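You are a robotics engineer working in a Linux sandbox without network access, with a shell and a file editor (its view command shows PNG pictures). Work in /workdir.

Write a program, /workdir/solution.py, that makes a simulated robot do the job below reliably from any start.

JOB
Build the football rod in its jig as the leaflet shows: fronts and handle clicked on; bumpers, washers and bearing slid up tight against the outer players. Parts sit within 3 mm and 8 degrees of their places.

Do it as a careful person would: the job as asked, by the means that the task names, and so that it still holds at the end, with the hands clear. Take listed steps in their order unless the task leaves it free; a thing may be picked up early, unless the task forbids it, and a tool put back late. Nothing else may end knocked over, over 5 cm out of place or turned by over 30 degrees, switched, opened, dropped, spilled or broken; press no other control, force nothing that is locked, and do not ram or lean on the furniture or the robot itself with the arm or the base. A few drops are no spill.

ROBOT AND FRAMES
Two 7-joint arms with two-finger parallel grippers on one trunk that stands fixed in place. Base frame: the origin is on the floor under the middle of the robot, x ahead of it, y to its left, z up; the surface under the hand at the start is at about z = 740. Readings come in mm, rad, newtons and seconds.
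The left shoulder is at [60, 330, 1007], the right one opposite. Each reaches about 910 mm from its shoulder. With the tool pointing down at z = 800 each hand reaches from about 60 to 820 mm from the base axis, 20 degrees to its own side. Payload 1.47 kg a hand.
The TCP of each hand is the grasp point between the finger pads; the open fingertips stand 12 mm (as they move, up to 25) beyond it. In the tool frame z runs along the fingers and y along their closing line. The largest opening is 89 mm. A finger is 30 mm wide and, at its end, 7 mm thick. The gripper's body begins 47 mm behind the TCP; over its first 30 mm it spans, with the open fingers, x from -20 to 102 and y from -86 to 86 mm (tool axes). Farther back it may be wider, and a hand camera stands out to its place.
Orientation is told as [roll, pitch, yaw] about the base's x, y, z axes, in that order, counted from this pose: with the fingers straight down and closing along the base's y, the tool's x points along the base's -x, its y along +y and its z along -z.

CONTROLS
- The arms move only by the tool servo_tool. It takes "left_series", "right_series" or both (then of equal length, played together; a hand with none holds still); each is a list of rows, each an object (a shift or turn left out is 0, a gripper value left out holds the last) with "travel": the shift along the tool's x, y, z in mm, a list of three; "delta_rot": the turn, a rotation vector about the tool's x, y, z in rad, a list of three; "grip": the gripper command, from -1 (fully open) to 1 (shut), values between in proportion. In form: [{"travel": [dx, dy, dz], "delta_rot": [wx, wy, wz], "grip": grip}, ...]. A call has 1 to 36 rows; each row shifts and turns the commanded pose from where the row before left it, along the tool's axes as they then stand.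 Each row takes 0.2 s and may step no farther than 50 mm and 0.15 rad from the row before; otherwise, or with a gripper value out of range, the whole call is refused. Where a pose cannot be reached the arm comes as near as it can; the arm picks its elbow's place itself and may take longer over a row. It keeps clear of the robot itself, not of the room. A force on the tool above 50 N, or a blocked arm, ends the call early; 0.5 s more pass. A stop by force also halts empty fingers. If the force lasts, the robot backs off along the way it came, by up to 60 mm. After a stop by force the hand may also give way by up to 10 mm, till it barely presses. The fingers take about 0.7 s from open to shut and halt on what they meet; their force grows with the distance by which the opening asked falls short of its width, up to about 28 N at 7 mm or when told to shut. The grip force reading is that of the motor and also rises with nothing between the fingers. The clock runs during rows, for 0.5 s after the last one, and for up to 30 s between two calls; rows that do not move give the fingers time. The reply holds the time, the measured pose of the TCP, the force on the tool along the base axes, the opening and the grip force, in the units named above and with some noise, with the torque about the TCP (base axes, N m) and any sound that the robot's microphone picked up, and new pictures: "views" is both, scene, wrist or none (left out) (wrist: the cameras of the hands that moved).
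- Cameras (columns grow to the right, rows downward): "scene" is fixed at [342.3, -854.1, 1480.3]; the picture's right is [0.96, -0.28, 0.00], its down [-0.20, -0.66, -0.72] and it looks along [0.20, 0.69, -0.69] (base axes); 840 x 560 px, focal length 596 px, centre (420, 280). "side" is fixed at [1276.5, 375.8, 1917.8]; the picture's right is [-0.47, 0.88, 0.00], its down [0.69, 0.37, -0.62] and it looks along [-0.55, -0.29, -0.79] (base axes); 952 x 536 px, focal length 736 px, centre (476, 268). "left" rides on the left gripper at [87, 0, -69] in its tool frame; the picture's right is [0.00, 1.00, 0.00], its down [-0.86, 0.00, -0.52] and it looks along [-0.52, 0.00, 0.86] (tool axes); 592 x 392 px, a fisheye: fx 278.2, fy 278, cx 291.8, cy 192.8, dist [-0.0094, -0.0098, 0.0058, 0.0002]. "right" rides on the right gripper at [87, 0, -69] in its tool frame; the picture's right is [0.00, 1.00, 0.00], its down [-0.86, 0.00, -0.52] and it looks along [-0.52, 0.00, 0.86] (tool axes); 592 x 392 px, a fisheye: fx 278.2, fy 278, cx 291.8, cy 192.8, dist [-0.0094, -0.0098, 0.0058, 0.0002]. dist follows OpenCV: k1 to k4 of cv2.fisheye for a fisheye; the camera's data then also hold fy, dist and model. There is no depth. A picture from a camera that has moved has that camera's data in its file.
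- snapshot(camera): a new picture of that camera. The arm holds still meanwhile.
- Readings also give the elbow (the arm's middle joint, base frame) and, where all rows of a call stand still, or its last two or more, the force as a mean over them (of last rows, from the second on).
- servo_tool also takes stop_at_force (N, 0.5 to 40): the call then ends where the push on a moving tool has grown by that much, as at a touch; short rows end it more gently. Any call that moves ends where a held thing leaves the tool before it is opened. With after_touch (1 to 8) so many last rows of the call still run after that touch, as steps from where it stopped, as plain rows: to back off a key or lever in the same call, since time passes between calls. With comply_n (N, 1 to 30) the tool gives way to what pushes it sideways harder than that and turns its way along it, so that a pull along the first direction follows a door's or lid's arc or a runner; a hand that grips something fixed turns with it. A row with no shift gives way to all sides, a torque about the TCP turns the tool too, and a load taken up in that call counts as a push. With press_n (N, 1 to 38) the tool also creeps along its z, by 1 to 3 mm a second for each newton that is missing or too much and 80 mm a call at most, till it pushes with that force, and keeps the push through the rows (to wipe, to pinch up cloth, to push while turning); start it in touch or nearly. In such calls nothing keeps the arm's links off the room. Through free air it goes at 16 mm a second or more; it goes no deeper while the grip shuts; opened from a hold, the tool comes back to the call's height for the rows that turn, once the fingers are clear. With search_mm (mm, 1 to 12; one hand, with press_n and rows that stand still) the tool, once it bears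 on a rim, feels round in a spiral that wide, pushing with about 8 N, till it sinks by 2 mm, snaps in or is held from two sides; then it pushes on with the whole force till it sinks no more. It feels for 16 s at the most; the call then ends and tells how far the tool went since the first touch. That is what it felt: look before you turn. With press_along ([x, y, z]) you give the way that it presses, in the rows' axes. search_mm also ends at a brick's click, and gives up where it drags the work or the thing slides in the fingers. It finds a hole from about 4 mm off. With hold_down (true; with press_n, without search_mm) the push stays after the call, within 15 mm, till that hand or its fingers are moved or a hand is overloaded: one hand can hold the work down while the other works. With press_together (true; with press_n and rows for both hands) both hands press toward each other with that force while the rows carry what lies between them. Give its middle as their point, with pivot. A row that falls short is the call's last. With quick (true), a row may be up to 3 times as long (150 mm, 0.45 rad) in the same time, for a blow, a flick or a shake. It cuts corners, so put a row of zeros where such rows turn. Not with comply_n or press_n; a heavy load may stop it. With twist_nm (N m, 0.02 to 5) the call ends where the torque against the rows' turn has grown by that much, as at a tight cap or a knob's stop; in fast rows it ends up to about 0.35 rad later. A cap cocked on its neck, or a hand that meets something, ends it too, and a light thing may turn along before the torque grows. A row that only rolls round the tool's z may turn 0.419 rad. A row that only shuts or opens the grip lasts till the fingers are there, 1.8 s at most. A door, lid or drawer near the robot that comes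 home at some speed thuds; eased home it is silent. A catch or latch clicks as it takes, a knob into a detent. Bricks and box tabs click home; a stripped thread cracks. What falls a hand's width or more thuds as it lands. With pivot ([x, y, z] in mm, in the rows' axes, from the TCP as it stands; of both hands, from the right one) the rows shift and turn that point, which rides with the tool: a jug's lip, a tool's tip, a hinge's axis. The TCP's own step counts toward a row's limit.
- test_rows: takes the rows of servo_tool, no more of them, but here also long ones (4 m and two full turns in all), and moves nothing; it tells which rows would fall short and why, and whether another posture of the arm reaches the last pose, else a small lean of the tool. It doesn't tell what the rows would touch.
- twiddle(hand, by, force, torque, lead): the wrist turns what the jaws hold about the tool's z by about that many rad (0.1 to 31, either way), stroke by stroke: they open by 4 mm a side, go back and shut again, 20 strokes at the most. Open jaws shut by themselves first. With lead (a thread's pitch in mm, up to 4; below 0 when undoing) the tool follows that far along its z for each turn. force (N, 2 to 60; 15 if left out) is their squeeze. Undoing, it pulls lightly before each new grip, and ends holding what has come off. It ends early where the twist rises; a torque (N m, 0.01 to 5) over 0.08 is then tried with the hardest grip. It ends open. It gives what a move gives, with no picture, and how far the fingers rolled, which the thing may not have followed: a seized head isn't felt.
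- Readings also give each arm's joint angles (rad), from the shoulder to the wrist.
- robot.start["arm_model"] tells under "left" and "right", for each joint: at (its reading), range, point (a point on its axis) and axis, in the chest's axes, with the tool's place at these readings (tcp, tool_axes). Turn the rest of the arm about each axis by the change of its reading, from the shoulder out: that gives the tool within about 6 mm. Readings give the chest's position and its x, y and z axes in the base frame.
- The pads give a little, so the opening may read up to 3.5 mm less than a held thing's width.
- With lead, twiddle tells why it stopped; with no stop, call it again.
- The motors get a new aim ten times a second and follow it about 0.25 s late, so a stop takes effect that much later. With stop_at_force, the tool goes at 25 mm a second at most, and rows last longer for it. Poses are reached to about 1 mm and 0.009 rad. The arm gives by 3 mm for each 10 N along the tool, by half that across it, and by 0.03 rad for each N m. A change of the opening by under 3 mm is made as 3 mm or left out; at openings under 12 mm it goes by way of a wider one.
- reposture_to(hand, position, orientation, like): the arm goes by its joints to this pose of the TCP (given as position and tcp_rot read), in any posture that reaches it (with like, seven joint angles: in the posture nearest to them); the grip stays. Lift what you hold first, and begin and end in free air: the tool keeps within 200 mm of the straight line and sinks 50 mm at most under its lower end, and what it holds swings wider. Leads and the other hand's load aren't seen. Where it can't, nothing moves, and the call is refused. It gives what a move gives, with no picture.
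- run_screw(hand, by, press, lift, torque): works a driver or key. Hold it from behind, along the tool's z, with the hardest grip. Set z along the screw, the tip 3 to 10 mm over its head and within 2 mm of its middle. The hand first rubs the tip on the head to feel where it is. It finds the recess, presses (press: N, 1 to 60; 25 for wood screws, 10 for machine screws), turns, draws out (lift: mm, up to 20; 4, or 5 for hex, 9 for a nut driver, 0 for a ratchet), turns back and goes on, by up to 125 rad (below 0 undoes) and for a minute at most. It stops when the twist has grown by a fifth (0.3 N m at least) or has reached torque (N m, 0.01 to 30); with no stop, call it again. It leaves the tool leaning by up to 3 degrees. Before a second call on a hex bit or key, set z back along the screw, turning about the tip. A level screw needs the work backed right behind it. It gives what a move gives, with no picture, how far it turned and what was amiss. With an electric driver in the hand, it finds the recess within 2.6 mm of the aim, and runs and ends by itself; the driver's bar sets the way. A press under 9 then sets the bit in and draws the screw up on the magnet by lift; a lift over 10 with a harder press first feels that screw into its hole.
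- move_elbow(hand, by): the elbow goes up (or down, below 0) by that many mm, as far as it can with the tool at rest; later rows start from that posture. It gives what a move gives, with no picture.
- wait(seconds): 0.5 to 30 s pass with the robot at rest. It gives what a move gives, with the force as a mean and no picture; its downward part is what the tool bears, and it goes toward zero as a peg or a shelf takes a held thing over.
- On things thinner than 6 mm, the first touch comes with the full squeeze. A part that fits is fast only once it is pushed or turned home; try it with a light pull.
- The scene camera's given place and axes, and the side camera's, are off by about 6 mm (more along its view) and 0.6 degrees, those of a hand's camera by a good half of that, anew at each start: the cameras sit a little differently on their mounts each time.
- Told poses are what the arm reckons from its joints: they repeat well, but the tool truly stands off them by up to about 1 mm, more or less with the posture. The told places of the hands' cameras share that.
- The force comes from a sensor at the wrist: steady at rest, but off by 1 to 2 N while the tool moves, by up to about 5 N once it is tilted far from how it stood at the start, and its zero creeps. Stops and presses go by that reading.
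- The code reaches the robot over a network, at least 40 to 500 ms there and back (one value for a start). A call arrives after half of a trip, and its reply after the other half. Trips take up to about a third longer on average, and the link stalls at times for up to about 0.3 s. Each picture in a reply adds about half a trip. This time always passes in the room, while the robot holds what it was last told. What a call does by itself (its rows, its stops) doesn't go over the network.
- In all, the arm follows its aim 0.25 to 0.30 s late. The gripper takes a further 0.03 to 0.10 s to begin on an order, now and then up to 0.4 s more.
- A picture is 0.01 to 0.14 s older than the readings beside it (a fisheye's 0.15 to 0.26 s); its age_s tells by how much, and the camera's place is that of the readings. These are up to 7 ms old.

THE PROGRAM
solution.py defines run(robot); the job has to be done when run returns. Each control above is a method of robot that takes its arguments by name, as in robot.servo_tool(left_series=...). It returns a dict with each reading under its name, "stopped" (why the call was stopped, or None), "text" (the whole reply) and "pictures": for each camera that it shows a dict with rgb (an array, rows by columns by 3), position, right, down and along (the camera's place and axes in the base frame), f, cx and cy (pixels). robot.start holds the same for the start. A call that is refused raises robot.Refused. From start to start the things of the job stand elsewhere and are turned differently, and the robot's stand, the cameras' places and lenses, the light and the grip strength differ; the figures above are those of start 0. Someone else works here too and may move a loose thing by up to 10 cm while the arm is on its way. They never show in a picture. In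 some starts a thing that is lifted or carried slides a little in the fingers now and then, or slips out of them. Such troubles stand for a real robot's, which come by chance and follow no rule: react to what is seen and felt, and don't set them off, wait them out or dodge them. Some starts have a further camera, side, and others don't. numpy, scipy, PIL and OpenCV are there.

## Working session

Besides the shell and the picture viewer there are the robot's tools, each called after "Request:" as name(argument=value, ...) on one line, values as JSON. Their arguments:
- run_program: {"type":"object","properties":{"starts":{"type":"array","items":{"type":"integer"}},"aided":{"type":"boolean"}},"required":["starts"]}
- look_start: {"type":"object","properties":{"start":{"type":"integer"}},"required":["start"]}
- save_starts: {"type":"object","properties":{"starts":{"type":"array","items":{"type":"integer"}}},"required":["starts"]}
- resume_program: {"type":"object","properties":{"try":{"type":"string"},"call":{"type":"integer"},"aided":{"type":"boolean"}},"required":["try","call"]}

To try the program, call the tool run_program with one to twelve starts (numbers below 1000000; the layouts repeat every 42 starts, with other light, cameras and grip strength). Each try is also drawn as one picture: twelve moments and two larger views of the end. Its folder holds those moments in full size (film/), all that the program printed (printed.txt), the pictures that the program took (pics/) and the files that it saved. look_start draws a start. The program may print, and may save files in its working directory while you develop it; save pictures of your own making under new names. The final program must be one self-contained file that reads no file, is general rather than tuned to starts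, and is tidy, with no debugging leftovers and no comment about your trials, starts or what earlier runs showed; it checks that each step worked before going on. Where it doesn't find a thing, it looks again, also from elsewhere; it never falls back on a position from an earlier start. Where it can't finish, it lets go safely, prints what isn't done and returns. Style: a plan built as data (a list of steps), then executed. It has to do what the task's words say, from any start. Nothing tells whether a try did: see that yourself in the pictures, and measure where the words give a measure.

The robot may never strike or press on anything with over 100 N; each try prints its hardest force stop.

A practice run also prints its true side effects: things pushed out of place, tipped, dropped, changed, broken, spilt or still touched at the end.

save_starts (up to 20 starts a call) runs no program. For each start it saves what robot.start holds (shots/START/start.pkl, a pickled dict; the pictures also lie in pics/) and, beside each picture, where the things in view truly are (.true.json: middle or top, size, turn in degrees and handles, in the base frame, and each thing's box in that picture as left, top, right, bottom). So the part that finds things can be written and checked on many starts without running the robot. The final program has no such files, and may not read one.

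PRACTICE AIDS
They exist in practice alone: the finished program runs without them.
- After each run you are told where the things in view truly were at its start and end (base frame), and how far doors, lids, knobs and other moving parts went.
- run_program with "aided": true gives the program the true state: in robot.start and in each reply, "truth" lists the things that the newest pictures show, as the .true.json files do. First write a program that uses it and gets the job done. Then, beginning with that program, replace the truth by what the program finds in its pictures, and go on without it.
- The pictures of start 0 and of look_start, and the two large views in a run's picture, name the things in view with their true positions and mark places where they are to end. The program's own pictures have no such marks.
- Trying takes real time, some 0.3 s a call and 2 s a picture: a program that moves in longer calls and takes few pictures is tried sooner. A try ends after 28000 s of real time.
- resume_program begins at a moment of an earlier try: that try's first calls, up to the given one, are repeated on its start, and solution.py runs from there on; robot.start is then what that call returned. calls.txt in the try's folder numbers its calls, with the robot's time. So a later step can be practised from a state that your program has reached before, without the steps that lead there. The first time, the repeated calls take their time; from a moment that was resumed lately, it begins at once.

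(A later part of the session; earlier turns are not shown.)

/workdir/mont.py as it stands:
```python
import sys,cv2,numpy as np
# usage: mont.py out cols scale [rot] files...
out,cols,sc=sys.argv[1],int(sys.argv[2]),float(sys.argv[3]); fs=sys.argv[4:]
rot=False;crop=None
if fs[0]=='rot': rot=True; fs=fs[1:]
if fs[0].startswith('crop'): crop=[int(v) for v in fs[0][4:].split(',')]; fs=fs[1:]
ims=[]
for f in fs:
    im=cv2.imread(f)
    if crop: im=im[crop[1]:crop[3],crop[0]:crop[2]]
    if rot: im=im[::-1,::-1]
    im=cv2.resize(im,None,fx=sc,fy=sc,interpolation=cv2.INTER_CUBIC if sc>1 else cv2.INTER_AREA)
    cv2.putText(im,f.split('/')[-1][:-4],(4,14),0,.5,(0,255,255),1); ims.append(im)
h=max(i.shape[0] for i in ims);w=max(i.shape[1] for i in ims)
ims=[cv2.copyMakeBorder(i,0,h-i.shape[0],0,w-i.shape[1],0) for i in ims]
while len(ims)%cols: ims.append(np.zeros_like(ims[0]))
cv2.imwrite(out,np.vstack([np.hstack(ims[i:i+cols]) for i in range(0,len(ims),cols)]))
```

Request:
resume_program(try="009_start0", call=208, aided=true)

```text
start 0: the program ran to its end; ended at 611 s after 239 calls; force stops 0; side effects: none; picture: runs/010_start0/film.png
truly, at the start (base frame, mm): player back middle [746.0, -385.0, 747.0], turned 106.0 degrees; player back middle [517.0, -341.0, 747.0], turned -123.0 degrees; player back middle [548.0, -515.0, 747.0], turned 50.0 degrees; football rod middle [740.0, -70.0, 772.0], turned -179.0 degrees; rod washer middle [640.0, 98.0, 764.0], turned -180.0 degrees; rod bumper middle [640.0, 48.0, 763.0], turned -180.0 degrees; rod bumper middle [640.0, -17.0, 763.0], turned -180.0 degrees; rod washer middle [640.0, -67.0, 764.0], turned -180.0 degrees; rod bearing middle [640.0, -122.0, 767.0], turned -180.0 degrees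; player front middle [501.0, 346.0, 747.0], turned 167.0 degrees; player front middle [635.0, 265.0, 747.0], turned -30.0 degrees; player front middle [636.0, 369.0, 747.0], turned 80.0 degrees; rod handle middle [640.0, -237.0, 764.0], turned -180.0 degrees; fittings rack middle [639.0, -92.0, 749.0], turned -90.0 degrees; rod rest middle [739.0, -70.0, 756.0], turned -89.0 degrees
truly, at the end (base frame, mm): player back middle [532.0, -200.0, 789.0], turned -90.0 degrees; player back middle [508.0, 168.0, 796.0], turned -86.0 degrees; player back middle [520.0, -17.0, 794.0], turned -87.0 degrees; football rod middle [542.0, -125.0, 798.0], turned 180.0 degrees; rod washer middle [546.0, 244.0, 756.0], turned -178.0 degrees; rod bumper middle [521.0, 199.0, 800.0], turned 179.0 degrees; rod bumper middle [548.0, -231.0, 797.0], turned -179.0 degrees; rod washer middle [535.0, -494.0, 742.0], turned -87.0 degrees; rod bearing middle [565.0, -496.0, 795.0], turned 167.0 degrees; player front middle [509.0, 168.0, 809.0], turned -86.0 degrees; player front middle [532.0, -201.0, 804.0], turned -86.0 degrees; player front middle [521.0, -17.0, 808.0], turned -87.0 degrees; rod handle middle [366.0, -419.0, 756.0], turned -179.0 degrees; fittings rack middle [639.0, -92.0, 749.0], turned -90.0 degrees
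40.3, 813.7] yaw=-1.571 lean=[-0.002 -0.007] w=31.7 g=28.2 F=[-0.8, -1.7, 0.8] q7=-2.002 
ON [-0.1 10.4  0.7] False
   [602s] r n=21 {'stop_at_force': 12} p=[545.9, -479.3, 813.2] yaw=-1.572 lean=[-0.003 -0.007] w=31.7 g=28.3 F=[0.0, -1.2, 1.0] q7=-1.874 
ON [ 0.4 71.4  0.2]
TRUTH [('football rod', [540.0, -126.0, 804.0], 86.0, 96), ('rod washer', [546.0, 244.0, 756.0], -178.0, 90), ('rod bumper', [515.0, 197.0, 835.0], 79.0, 96), ('rod bumper', [548.0, -231.0, 794.0], 117.0, 95), ('rod washer', [535.0, -494.0, 742.0], -87.0, 0), ('rod bearing', [569.0, -494.0, 768.0], 86.0, 97), ('rod handle', [546.0, -480.0, 796.0], 179.0, 90)]
   [604s] r n=3 {'press_n': 20, 'press_along': [1, 0, 0]} p=[545.6, -463.4, 812.9] yaw=-1.571 lean=[-0.003 -0.007] w=31.7 g=28.2 F=[-0.3, -0.2, 0.9] q7=-1.841 
ON [ 0.1 87.3 -0.1]
TRUTH [('rod handle', [546.0, -464.0, 796.0], 179.0, 90)]
   [605s] r n=3 {'press_n': 30, 'press_along': [1, 0, 0]} p=[545.5, -446.3, 812.7] yaw=-1.570 lean=[ 0.    -0.006] w=31.7 g=28.1 F=[-1.1, -1.9, 1.1] q7=-1.808 
ON [  0.  104.4  -0.3]
TRUTH [('rod handle', [546.0, -447.0, 796.0], 175.0, 90)]
   [606s] r n=3 {'press_n': 38, 'press_along': [1, 0, 0]} p=[545.6, -428.4, 813.8] yaw=-1.569 lean=[-0.001 -0.007] w=31.7 g=28.0 F=[-1.3, -2.4, 1.4] q7=-1.77 
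ON [1.000e-01 1.223e+02 8.000e-01]
TRUTH [('rod handle', [546.0, -429.0, 797.0], 175.0, 90)]
   [607s] r n=1  p=[545.6, -427.6, 812.8] yaw=-1.569 lean=[ 0.    -0.007] w=46.9 g=2.0 F=[-0.4, 0.8, 0.9] q7=-1.77 
   [609s] r n=2  p=[546.1, -429.0, 872.0] yaw=-1.571 lean=[-0.    -0.007] w=45.9 g=0.2 F=[0.7, -0.4, -0.4] q7=-1.772 
TRUTH [('rod handle', [409.0, -418.0, 756.0], 1.0, 90)]
   [611s] r n=3  p=[499.7, -400.1, 949.2] yaw=-1.571 lean=[-0.    -0.003] w=45.9 g=0.0 F=[0.7, -0.8, 0.0] q7=-1.731 
TRUTH [('player back', [532.0, -200.0, 789.0], -90.0, 0), ('player back', [508.0, 168.0, 796.0], -86.0, 8), ('player back', [520.0, -17.0, 794.0], -87.0, 6), ('football rod', [542.0, -125.0, 798.0], 180.0, 90), ('rod washer', [546.0, 244.0, 756.0], -178.0, 90), ('rod bumper', [521.0, 199.0, 800.0], 179.0, 90), ('rod bumper', [548.0, -231.0, 797.0], -179.0, 90), ('rod washer', [535.0, -494.0, 742.0], -87.0, 0), ('rod bearing', [565.0, -496.0, 795.0], 167.0, 92), ('player front', [509.0, 168.0, 809.0], -86.0, 8), ('player front', [532.0, -201.0, 804.0], -86.0, 1), ('player front', [521.0, -17.0, 808.0], -87.0, 6), ('rod handle', [366.0, -419.0, 756.0], -179.0, 90), ('fittings rack', [639.0, -92.0, 749.0], -90.0, 0)]
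```

```bash
cd /workdir; grep -E "^ON|MISS|TRUTH|press|heard|search" runs/010*/printed.txt | sed "s/yaw=.*w=/w=/; s/the force on the tool changed.*got//" | cut -c1-260 | head -60; tail -1 runs/010*/calls.txt
```

```text
   [326s] l n=3 {'press_n': 20, 'search_mm': 3} p=[516.3, -200.6, 823.9] w=34.0 g=28.1 F=[-0.9, 0.7, 1.5] q7=0.96 ['the left tool went since the first touch: [-1.5, -1.4, -0.2]', 'stopped in row 3 (left hand): it sank and bears again, or is held from two sides
   [327s] l n=3 {'press_n': 36} p=[517.4, -201.9, 823.1] w=34.0 g=28.6 F=[-8.8, 9.7, 23.4] q7=0.967 
TRUTH [('player front', [532.0, 170.0, 803.0], -90.0, 0), ('player front', [532.0, -201.0, 804.0], -87.0, 1), ('player front', [532.0, -15.0, 803.0], -90.0, 0)]
TRUTH [('rod bumper', [546.0, 269.0, 796.0], -179.0, 90), ('rod bumper', [640.0, -17.0, 763.0], 180.0, 90)]
MISS [1. 0. 0.] [ 0.8 -2.8 -0.6] True
MISS [-2.  0.  0.] [-1.3 -2.4  0.1] True
MISS [0. 0. 2.] [-0.3 -2.2  1.1] True
MISS [3. 0. 0.] [ 3.6 -0.2  0.6] True
ON [ 0.4 -9.9 -0.1] False
ON [ 0.7 -0.8 -0.1]
TRUTH [('rod bumper', [546.0, 199.0, 795.0], 180.0, 90), ('rod bumper', [640.0, -17.0, 763.0], 180.0, 90)]
TRUTH [('rod bumper', [546.0, 199.0, 795.0], 180.0, 90), ('rod bumper', [546.0, -522.0, 797.0], -180.0, 90)]
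ON [-0.6  5.9 -0.4] True
ON [-0.4  0.5 -0.7]
TRUTH [('rod bumper', [546.0, 201.0, 795.0], 180.0, 90), ('rod bumper', [546.0, -229.0, 795.0], 180.0, 90)]
TRUTH [('rod washer', [546.0, 258.0, 791.0], 179.0, 90), ('rod washer', [640.0, -67.0, 764.0], 180.0, 90)]
MISS [1. 0. 0.] [1.2 0.3 0.2] True
MISS [-2.  0.  0.] [-2.1  0.2 -0.6] True
MISS [0. 0. 2.] [ 0.7 -0.6  2.5] True
MISS [3. 0. 0.] [ 2.4 -0.2  0. ] True
ON [-0.1  0.1 -0.2] True
ON [-0.1 31.   0.1]
TRUTH [('rod washer', [546.0, 244.0, 756.0], -178.0, 90), ('rod washer', [640.0, -67.0, 764.0], 180.0, 90)]
TRUTH [('rod washer', [546.0, 244.0, 756.0], -178.0, 90), ('rod washer', [533.0, -493.0, 745.0], -72.0, 8)]
ON [-0.2  0.2  0.1] True
ON [-3.000e-01 -2.541e+02  1.000e-01]
TRUTH [('rod washer', [546.0, 244.0, 756.0], -178.0, 90), ('rod washer', [535.0, -494.0, 742.0], -87.0, 0)]
TRUTH [('rod bearing', [545.0, -525.0, 796.0], -178.0, 90)]
MISS [1. 0. 0.] [ 0.9  6.3 -0.1] True
MISS [-2.  0.  0.] [-2.3  2.7 -0.2] True
MISS [0. 0. 2.] [-0.4  6.5  0.4] True
MISS [3. 0. 0.] [2.5 7.  0. ] True
ON [-0.9  7.  -0.1] False
ON [-5.00e-01 -2.33e+02  1.00e-01]
TRUTH [('rod bearing', [545.0, -495.0, 796.0], -178.0, 90)]
TRUTH [('rod handle', [546.0, -563.0, 796.0], 173.0, 90)]
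MISS [1. 0. 0.] [ 1.  10.2 -0.3] False
MISS [-2.  0.  0.] [-1.6 10.1 -0.1] False
ON [-0.1 10.4  0.7] False
ON [ 0.4 71.4  0.2]
TRUTH [('football rod', [540.0, -126.0, 804.0], 86.0, 96), ('rod washer', [546.0, 244.0, 756.0], -178.0, 90), ('rod bumper', [515.0, 197.0, 835.0], 79.0, 96), ('rod bumper', [548.0, -231.0, 794.0], 117.0, 95), ('rod washer', [535.0, -494.0, 742.0], -87.0, 0), 
   [604s] r n=3 {'press_n': 20, 'press_along': [1, 0, 0]} p=[545.6, -463.4, 812.9] w=31.7 g=28.2 F=[-0.3, -0.2, 0.9] q7=-1.841 
ON [ 0.1 87.3 -0.1]
TRUTH [('rod handle', [546.0, -464.0, 796.0], 179.0, 90)]
   [605s] r n=3 {'press_n': 30, 'press_along': [1, 0, 0]} p=[545.5, -446.3, 812.7] w=31.7 g=28.1 F=[-1.1, -1.9, 1.1] q7=-1.808 
ON [  0.  104.4  -0.3]
TRUTH [('rod handle', [546.0, -447.0, 796.0], 175.0, 90)]
   [606s] r n=3 {'press_n': 38, 'press_along': [1, 0, 0]} p=[545.6, -428.4, 813.8] w=31.7 g=28.0 F=[-1.3, -2.4, 1.4] q7=-1.77 
ON [1.000e-01 1.223e+02 8.000e-01]
TRUTH [('rod handle', [546.0, -429.0, 797.0], 175.0, 90)]
TRUTH [('rod handle', [409.0, -418.0, 756.0], 1.0, 90)]
TRUTH [('player back', [532.0, -200.0, 789.0], -90.0, 0), ('player back', [508.0, 168.0, 796.0], -86.0, 8), ('player back', [520.0, -17.0, 794.0], -87.0, 6), ('football rod', [542.0, -125.0, 798.0], 180.0, 90), ('rod washer', [546.0, 244.0, 756.0], -178.0, 90)
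447 611.1 s snapshot
```

```bash
cd /workdir; P=runs/010_start0/pics; ls $P/*.png | sed 's/.*pics.//;s/.png//' | tr '\n' ' '; python3 mont.py tmp/a.png 6 1.05 crop150,60,450,330 $(ls $P/*.png | grep -v 000_ | head -36)
```

```text
249_left 258_left 265_left 273_left 277_left 305_left 308_left 311_left 319_right 326_right 333_right 336_right 339_right 342_right 347_left 355_left 359_left 376_left 379_left 382_left 387_right 393_right 396_right 399_right 402_right 405_right 412_right 418_right 421_right 449_right 452_right 455_right 459_right 466_right 472_right 487_right 494_right 496_right 
```

View /workdir/tmp/a.png

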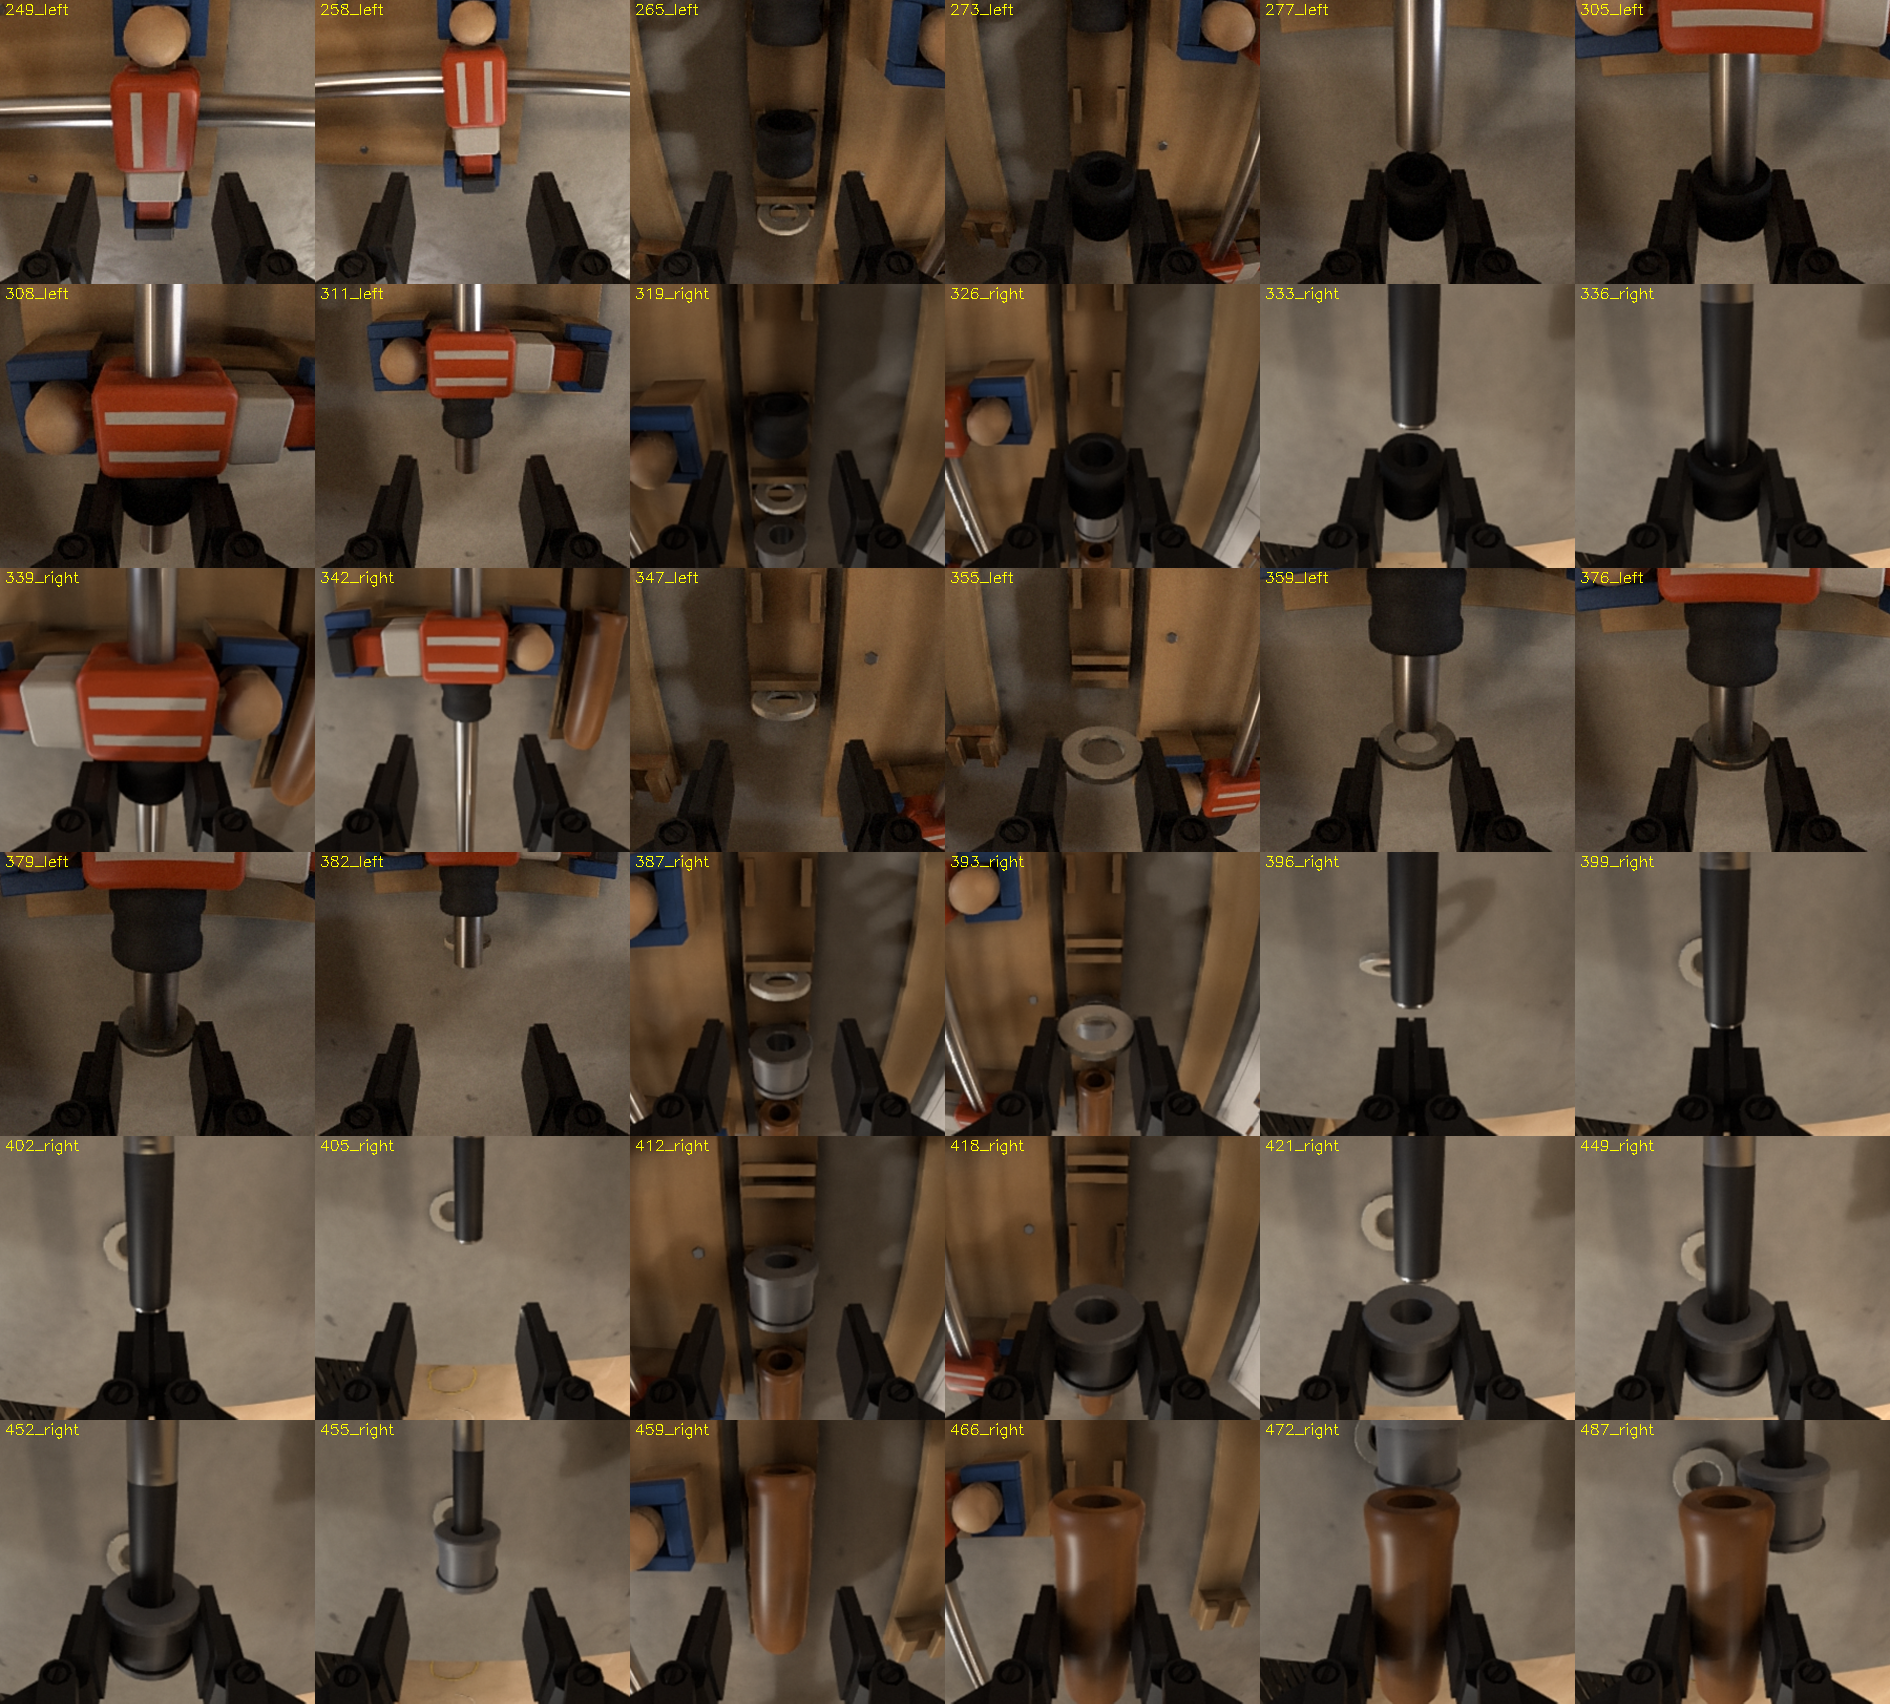

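```bash
cd /workdir; ls; ls runs; cat mk.sh; cat src/10_geometry.py src/15_things.py
```

```text
ba.py
devlog.py
dv.py
dv2.py
e1.py
e2.py
lib0.py
m1.py
m2.py
m3.py
m4.py
m5.py
mk.sh
mont.py
pics
runs
shots
solution.py
src
start0
t1.py
t2.py
t3.py
t4.py
t5.py
tc.py
tmp
002_start1
003_start0
004_start0
005_start0
006_start0
007_start1
008_start0
009_start0
010_start0
#!/bin/bash
cat "$@" > /workdir/solution.py
import cv2
import numpy as np
from scipy.spatial import ConvexHull
from scipy.spatial.transform import Rotation

# ---------------------------------------------------------------- poses

X, Y, Z = np.eye(3)
TOOL_DOWN = np.diag([-1.0, 1.0, -1.0, 1.0])


def unit(v):
    return v / np.maximum(np.linalg.norm(v, axis=-1, keepdims=True), 1e-9)


def wrap(angle):
    return (angle + np.pi) % (2 * np.pi) - np.pi


def pose(shift=(0, 0, 0), turn=(0, 0, 0)):
    """A 4 x 4 pose from a shift and a rotation vector."""
    T = np.eye(4)
    T[:3, :3] = cv2.Rodrigues(np.array(turn, float))[0]
    T[:3, 3] = shift
    return T


def flat_pose(x, y, z, yaw):
    return pose((x, y, z), (0, 0, yaw))


def inverse(T):
    U = np.eye(4)
    U[:3, :3] = T[:3, :3].T
    U[:3, 3] = -T[:3, :3].T @ T[:3, 3]
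    return U


def apply(T, points):
    return np.asarray(points, float) @ T[:3, :3].T + T[:3, 3]


def shifted(T, by):
    """The pose moved by a vector of the base frame."""
    return pose(by) @ T


def turn_of(T):
    return Rotation.from_matrix(T[:3, :3]).as_rotvec()


def yaw_of(T):
    return np.arctan2(T[1, 0], T[0, 0])


def distance(A, B):
    return np.linalg.norm(A[:3, 3] - B[:3, 3])


# ---------------------------------------------------------------- shapes

class Solid:
    """A convex piece of a thing. One without a colour only hides others."""

    def __init__(self, points, colour=None):
        hull = ConvexHull(points)
        self.colour = colour
        self.points = hull.points[hull.vertices]
        self.planes = np.unique(hull.equations.round(6), axis=0)
        ends, normals = [], []
        for face, others in enumerate(hull.neighbors):
            for corner, other in enumerate(others):
                pair = hull.equations[[face, other], :3]
                if other > face and pair[0] @ pair[1] < 0.99999:
                    ends.append(hull.points[np.delete(hull.simplices[face], corner)])
                    normals.append(pair)
        self.ends, self.normals = np.array(ends), np.array(normals)

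    def outline(self, eye, spacing):
        """Points on the outline as seen from eye, with tangents and outward normals."""
        facing = np.einsum("eki,ei->ek", self.normals, eye - self.ends[:, 0]) > 0
        rim = facing[:, 0] != facing[:, 1]
        a, b = self.ends[rim, 0], self.ends[rim, 1]
        sight = unit((a + b) / 2 - eye)
        length = np.linalg.norm(np.cross(b - a, sight), axis=1)
        total = np.cumsum(length)
        at = np.arange(spacing / 2, length.sum(), spacing)
        edge = np.searchsorted(total, at)
        points = b[edge] + (a - b)[edge] * ((total[edge] - at) / length[edge])[:, None]
        tangents = unit(b - a)[edge]
        normals = unit(np.cross(tangents, points - eye))
        normals *= np.sign(np.sum(normals * self.normals[rim].sum(1)[edge], 1))[:, None]
        return points, tangents, normals

    def entry(self, eye, points):
        """Where the rays from eye through the points enter (1 is at the point; inf is a miss)."""
        rate = (points - eye) @ self.planes[:, :3].T
        rate[np.abs(rate) < 1e-9] = 1e-9
        t = -(self.planes[:, :3] @ eye + self.planes[:, 3]) / rate
        enter = np.where(rate < 0, t, 0).max(1)
        leave = np.where(rate > 0, t, np.inf).min(1)
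        return np.where(enter < leave, enter, np.inf)


def corners(xs, ys, zs):
    return np.array([(x, y, z) for x in xs for y in ys for z in zs], float)


def block(xs, ys, zs, colour=None):
    return Solid(corners(xs, ys, zs), colour)


def slab(xs, half_width, layers, radius, colour):
    """A block with round corners; layers are (height, inset)."""
    points = []
    for z, inset in layers:
        r = max(radius - inset, 0.01)
        for a in np.linspace(0, np.pi / 2, 4):
            cut = inset + r * (1 - np.array([np.cos(a), np.sin(a)]))
            points.append(corners((xs[0] + cut[0], xs[1] - cut[0]), (cut[1] - half_width, half_width - cut[1]), [z]))
    return Solid(np.vstack(points), colour)


def lathe(profile, colour=None, sides=32):
    """A round piece about the y axis; the profile is (y, radius)."""
    a = np.arange(sides) * 2 * np.pi / sides
    return Solid(np.vstack([np.c_[r * np.cos(a), np.full(sides, y), r * np.sin(a)] for y, r in profile]), colour)


# ---------------------------------------------------------------- the things of the job (mm)
# The jig's frame lies on the table under the middle nest: x toward the heads, y to the rod's short end.

NESTS = (185.0, 0.0, -185.0)
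BED = 42.0
RIM = 50.7
HALF = 14.0
GROOVE = 13.0
ROD_RADIUS = 8.0


def jig_solids():
    solids = []
    for y in NESTS:
        for end, start in ((1, 38.3), (-1, 42.3)):
            for side in (-1, 1):
                solids.append(block((end * start, end * 68.7), (y + side * 11.8, y + side * 19.8), (BED, RIM), "blue"))
            solids.append(block((end * 60.6, end * 68.7), (y - 13, y + 13), (BED, RIM), "blue"))
            solids.append(block((end * start, end * 68.7), (y - 19.8, y + 19.8), (0, BED)))
        solids.append(block((-43, 39), (y - 14, y + 14), (0, BED)))
    return solids


JIG = jig_solids()
```

```bash
cd /workdir; cat src/20_vision.py src/30_hands.py
```

```text
# ---------------------------------------------------------------- pictures

class View:
    """A picture with its lens and the pose of its camera."""

    def __init__(self, picture, mount=None):
        self.rgb = cv2.GaussianBlur(np.asarray(picture["rgb"], np.float32), (0, 0), 0.7)
        self.focal = np.array([picture["f"], picture.get("fy", picture["f"])])
        self.centre = np.array([picture["cx"], picture["cy"]])
        self.dist = picture["dist"] if picture.get("model") == "fisheye" else None
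        self.told = np.eye(4)
        self.told[:3, :3] = Rotation.from_matrix(np.c_[picture["right"], picture["down"], picture["along"]]).as_matrix()
        self.told[:3, 3] = picture["position"]
        self.pose = self.told if mount is None else self.told @ mount
        self.blockers = []

    def bend(self, angle):
        return 1 + sum(k * angle ** (2 * i + 2) for i, k in enumerate(self.dist))

    def lens(self, q):
        """Pixels of points in the camera's frame."""
        if self.dist is None:
            return self.centre + self.focal * q[..., :2] / np.maximum(q[..., 2:], 1.0)
        r = np.maximum(np.hypot(q[..., 0], q[..., 1]), 1e-9)
        angle = np.arctan2(r, q[..., 2])
        return self.centre + self.focal * q[..., :2] * (angle * self.bend(angle) / r)[..., None]

    def pixels(self, points):
        return self.lens(apply(inverse(self.pose), points))

    def shows(self, pixels, margin=2):
        size = np.array(self.rgb.shape[1::-1])
        inside = np.all((pixels > margin) & (pixels < size - 1 - margin), axis=-1)
        if self.dist is not None:
            inside &= np.linalg.norm((pixels - self.centre) / self.focal, axis=-1) < 1.03 - margin / self.focal[0]
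        return inside

    def sample(self, pixels):
        grid = np.asarray(pixels, np.float32).reshape(len(pixels), -1, 2)
        colours = cv2.remap(self.rgb, grid, None, cv2.INTER_CUBIC, borderMode=cv2.BORDER_REPLICATE)
        return np.maximum(colours, 0).reshape(np.shape(pixels)[:-1] + (3,))

    def hidden(self, points, others=()):
        """Which points of the base frame lie behind the camera's own hand or the other things."""
        result = np.zeros(len(points), bool)
        for solids, T in [*self.blockers, *others]:
            back = inverse(T)
            for solid in solids:
                result |= solid.entry(apply(back, self.pose[:3, 3]), apply(back, points)) < 1
        return result


def likeness(rgb, colour):
    """A number that is higher on the named colour than on what lies round it."""
    r, g, b = np.moveaxis(rgb, -1, 0)
    total = r + g + b + 25
    light = np.log(total)
    if colour == "blue":
        return 3.0 * (b - r) / total
    if colour == "orange":
        return 3.0 * (r - g) / total
    if colour == "tan":
        return 0.7 * light + 2.0 * (r - b) / total - 4.0 * np.maximum((r - g) / total - 0.2, 0)
    if colour == "white":
        return light - 2.0 * np.abs(r - b) / total
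    if colour == "black":
        return -light
    return 4.0 * (b - r) / total


def model_edges(view, solids, T, others, spacing=3.0):
    """Visible outline points of a model at pose T, in the model's frame."""
    eye = apply(inverse(T), view.pose[:3, 3])
    found = []
    for solid in solids:
        if solid.colour:
            per_pixel = np.linalg.norm(solid.points.mean(0) - eye) / view.focal[0]
            points, tangents, normals = solid.outline(eye, spacing * per_pixel)
            found.append((points, tangents, normals, np.full(len(points), solid.colour, object)))
    points, tangents, normals, colours = (np.concatenate(part) for part in zip(*found))
    keep = view.shows(view.pixels(apply(T, points)), 4)
    points, tangents, normals, colours = points[keep], tangents[keep], normals[keep], colours[keep]
    reach = np.linalg.norm(points - eye, axis=1)
    step = normals * (reach / view.focal[0])[:, None]
    names = np.array([solid.colour for solid in solids], object)
    keep = np.ones(len(points), bool)
    for pixels_out in (-2.0, -0.3, 0.3, 2.0):
        entries = np.array([solid.entry(eye, points + pixels_out * step) for solid in solids])
        depth = (entries.min(0) - 1) * reach
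        same = np.isfinite(depth) & (names[entries.argmin(0)] == colours)
        keep &= same if pixels_out < 0 else ~same & (depth > -3)
    for pixels_out in (-2.0, 3.0):
        keep &= ~view.hidden(apply(T, points + pixels_out * step), others)
    return points[keep], tangents[keep], normals[keep], colours[keep]


def match_edges(view, edges, T, radius):
    """Looks across each outline point for its edge: model points, pixels, normals and weights."""
    points, tangents, normals, colours = edges
    at = view.pixels(apply(T, points))
    along = unit(view.pixels(apply(T, points + 0.1 * tangents)) - at)
    across = along[:, ::-1] * (1, -1)
    across *= np.sign(np.sum(across * (view.pixels(apply(T, points + 0.1 * normals)) - at), 1))[:, None]
    offsets = np.arange(-radius - 2, radius + 2.01, 0.5)
    line = at[:, None] + offsets[:, None] * across[:, None]
    rgb = sum(view.sample(line + side * along[:, None]) for side in (-1, 0, 1)) / 3
    like = np.zeros(rgb.shape[:2])
    for colour in set(colours):
        like[colours == colour] = likeness(rgb[colours == colour], colour)
    drop = np.clip(like[:, :-6] - like[:, 6:], 0, 1)
    slope = np.linalg.norm(rgb[:, 2:-4] - rgb[:, 4:-2], axis=-1)
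    offsets = offsets[3:-3]
    peak = (slope[:, 1:-1] >= slope[:, :-2]) & (slope[:, 1:-1] > slope[:, 2:])
    score = peak * (drop * np.sqrt(slope))[:, 1:-1] * np.exp(-0.7 * (offsets[1:-1] / radius) ** 2)
    best, rows = score.argmax(1) + 1, np.arange(len(points))
    before, top, after = (slope[rows, best + i] for i in (-1, 0, 1))
    offset = offsets[best] + np.clip(0.25 * (after - before) / np.maximum(2 * top - before - after, 1e-6), -0.3, 0.3)
    weight = np.clip((drop[rows, best] - 0.08) / 0.3, 0, 1) * np.clip(top / 6, 0, 1) * (score.max(1) > 0)
    return points, at + offset[:, None] * across, across, weight


class Fit:
    """Fits a model's outline to pictures.

    place(x, view) gives the model's pose in the camera's frame for the parameters x, which start
    at zero and are expected within sigma. agreement is the share of the outline that was found."""

    def __init__(self, views, solids, place, sigma, radii=(8, 5, 3, 2), others=()):
        sigma = np.asarray(sigma, float)
        x = np.zeros(len(sigma))
        self.x, self.agreement, self.count, self.spread = x, 0.0, 0, sigma
        for radius in radii:
            matches = []
            for view in views:
                T = view.pose @ place(x, view)
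                edges = model_edges(view, solids, T, others)
                if len(edges[0]):
                    matches.append((view, *match_edges(view, edges, T, radius)))
            if not matches:
                return
            weight = np.concatenate([match[4] for match in matches])

            def misses(x):
                return np.concatenate([np.sum((view.lens(apply(place(x, view), points)) - pixels) * across, 1)
                                       for view, points, pixels, across, _ in matches])

            for scale in radius * np.array([0.6, 0.4, 0.25, 0.25]):
                miss = misses(x)
                slopes = np.array([(misses(x + 1e-3 * s) - miss) * 1e3 for s in np.diag(sigma)]).T
                w = weight / (1 + (miss / scale) ** 2) ** 2
                normal = slopes.T @ (w[:, None] * slopes) + np.eye(len(x))
                x = x - sigma * np.linalg.solve(normal, slopes.T @ (w * miss) + x / sigma)
        self.matches, self.miss = matches, misses(x)
        self.x, self.count = x, len(weight)
        self.agreement = float(np.mean((weight > 0.3) & (np.abs(self.miss) < 1.0)))
        self.spread = sigma * np.sqrt(np.diag(np.linalg.inv(normal)))


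# ---------------------------------------------------------------- the hands

OPEN = 88.8


def tip_length(width):
    """How far the fingertips stand beyond the TCP at an opening."""
    return np.sqrt(55.0 ** 2 - (width / 2 - 9.0) ** 2) - 29.9


def tool_pose(position, yaw, lean=(0, 0, 0)):
    """Fingers down, turned by yaw and then leant by a rotation vector of the base frame."""
    return pose(position, lean) @ pose(turn=(0, 0, yaw)) @ TOOL_DOWN


def yaw_and_lean(T):
    axis = np.cross(-Z, T[:3, 2])
    lean = unit(axis) * np.arctan2(np.linalg.norm(axis), -T[2, 2])
    return yaw_of(pose(turn=-lean) @ T @ TOOL_DOWN), lean


class Hand:
    """One arm with its gripper and camera."""

    def __init__(self, rig, name):
        self.rig, self.name = rig, name
        self.side = 1 if name == "left" else -1
        self.shoulder = np.add(rig.reading["chest position"], rig.reading["arm_model"][name]["point"][0])
        self.mount = np.eye(4)
        self.aim = self.tool
        self.yaw = self.wound_yaw(self.aim)

    @property
    def tool(self):
        turn = Rotation.from_euler("xyz", self.rig.reading[self.name + "_tcp_rot"]).as_rotvec()
        return pose(self.rig.reading[self.name + "_position"], turn) @ TOOL_DOWN

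    @property
    def width(self):
        return self.rig.reading[self.name + "_width"]

    @property
    def force(self):
        return np.array(self.rig.reading[self.name + "_wrist_force"], float)

    def wrist_turn(self, T):
        """How far the last joint stands from its stop, which faces the shoulder (0 to 2 pi)."""
        out = T[:3, 3] - 247 * T[:3, 2] - self.shoulder
        return (self.side * (yaw_and_lean(T)[0] - np.arctan2(out[1], out[0])) + 0.3) % (2 * np.pi) - 0.3

    def wound_yaw(self, T):
        yaw = yaw_and_lean(T)[0]
        return yaw + 2 * np.pi * np.round((self.side * self.wrist_turn(T) - yaw) / (2 * np.pi))

    def stretch(self, T):
        """Distance from the shoulder to the wrist at this tool pose; the arm spans 648 mm."""
        out = T[:3, 3] - 247 * T[:3, 2] - self.shoulder
        along = out @ T[:3, 2]
        return np.hypot(along, np.sqrt(max(out @ out - along ** 2, 0)) - 76)

    def line(self, start, yaw, goal, step, count=None):
        """Poses from start to goal, turning the way that the wrist allows, and the yaw at the end."""
        lean, (end_yaw, end_lean) = yaw_and_lean(start)[1], yaw_and_lean(goal)
        turn = wrap(end_yaw - yaw)
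        if abs(turn) > 0.35:
            turn = self.wound_yaw(goal) - yaw
        swing = np.hypot(turn, np.linalg.norm(end_lean - lean)) + 0.4 * min(abs(turn), np.linalg.norm(end_lean - lean))
        count = count or int(max(distance(start, goal) / step, swing / 0.13)) + 1
        poses = [tool_pose(start[:3, 3] + (goal[:3, 3] - start[:3, 3]) * s, yaw + turn * s, lean + (end_lean - lean) * s)
                 for s in np.arange(1, count + 1) / count]
        return poses, yaw + turn

    def move(self, *goals, step=45.0, width=None, **options):
        return self.rig.move({self: goals}, step, width, **options)

    def settle(self, goal, tolerance=0.5):
        return self.rig.settle({self: goal}, tolerance)

    def grip(self, width):
        self.rig.grip([self], width)
        return self.width

    def look(self):
        view = View(self.rig.robot.snapshot(camera=self.name)["pictures"][self.name], self.mount)
        view.tool = self.tool
        return view


class Rig:
    """The robot with its latest readings."""

    def __init__(self, robot):
        self.robot, self.reading = robot, dict(robot.start)
        self.left, self.right = Hand(self, "left"), Hand(self, "right")
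        self.hands = (self.left, self.right)

    def send(self, series, **options):
        reply = self.robot.servo_tool(**{hand.name + "_series": rows for hand, rows in series.items()}, **options)
        self.reading.update(reply)
        return reply["stopped"]

    def grip(self, hands, width):
        self.send({hand: [{"grip": float(np.clip(1 - 2 * width / OPEN, -1, 1))}] for hand in hands})

    def move(self, goals, step=45.0, width=None, **options):
        """Moves one hand or both through their goal poses. Returns why it was stopped, or None."""
        paths = {hand: [hand.aim] for hand in goals}
        yaws = {hand: hand.yaw for hand in goals}
        for leg in zip(*goals.values()):
            count = max(len(hand.line(paths[hand][-1], yaws[hand], goal, step)[0]) for hand, goal in zip(goals, leg))
            for hand, goal in zip(goals, leg):
                poses, yaws[hand] = hand.line(paths[hand][-1], yaws[hand], goal, step, count)
                paths[hand] += poses
        length = len(next(iter(paths.values())))
        for first in range(0, length - 1, 36):
            series = {}
            for hand, path in paths.items():
                steps = [inverse(a) @ b for a, b in zip(path[first:first + 36], path[first + 1:])]
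                series[hand] = [{"travel": T[:3, 3].tolist(), "delta_rot": turn_of(T).tolist()} for T in steps]
                if width is not None:
                    series[hand][0]["grip"] = float(np.clip(1 - 2 * width / OPEN, -1, 1))
            stopped = self.send(series, **options)
            for hand, path in paths.items():
                self.track(hand, path[first:first + 37], stopped or "press_n" in options)
            if stopped:
                return stopped
        return None

    @staticmethod
    def track(hand, path, cut_short):
        """Keeps up with where the arm is commanded to be, which its readings scatter round."""
        reached = min(range(len(path)), key=lambda i: np.linalg.norm((path[i] - hand.tool) * (100, 100, 100, 1)))
        for T in path[1:reached + 1] + [hand.tool]:
            hand.yaw += wrap(yaw_and_lean(T)[0] - hand.yaw)
        off = inverse(path[-1]) @ hand.tool
        loaded = np.linalg.norm(hand.force) > 4
        share = 1.0 if cut_short or (np.linalg.norm(off[:3, 3]) > 2.5 and not loaded) else 0.0 if loaded else 0.3
        hand.aim = path[-1] @ pose(share * off[:3, 3], share * turn_of(off))

    def settle(self, goals, tolerance=0.5):
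        """Moves to the goals and trims the positions until the readings agree with them."""
        stopped = self.move({hand: [goal] for hand, goal in goals.items()}, 25.0)
        for _ in range(3):
            offs = {hand: goal[:3, 3] - hand.tool[:3, 3] for hand, goal in goals.items()}
            trims = {hand: [shifted(hand.aim, 0.6 * off)] for hand, off in offs.items() if np.linalg.norm(off) > tolerance}
            if stopped or not trims:
                break
            stopped = self.move(trims)
        return stopped
```

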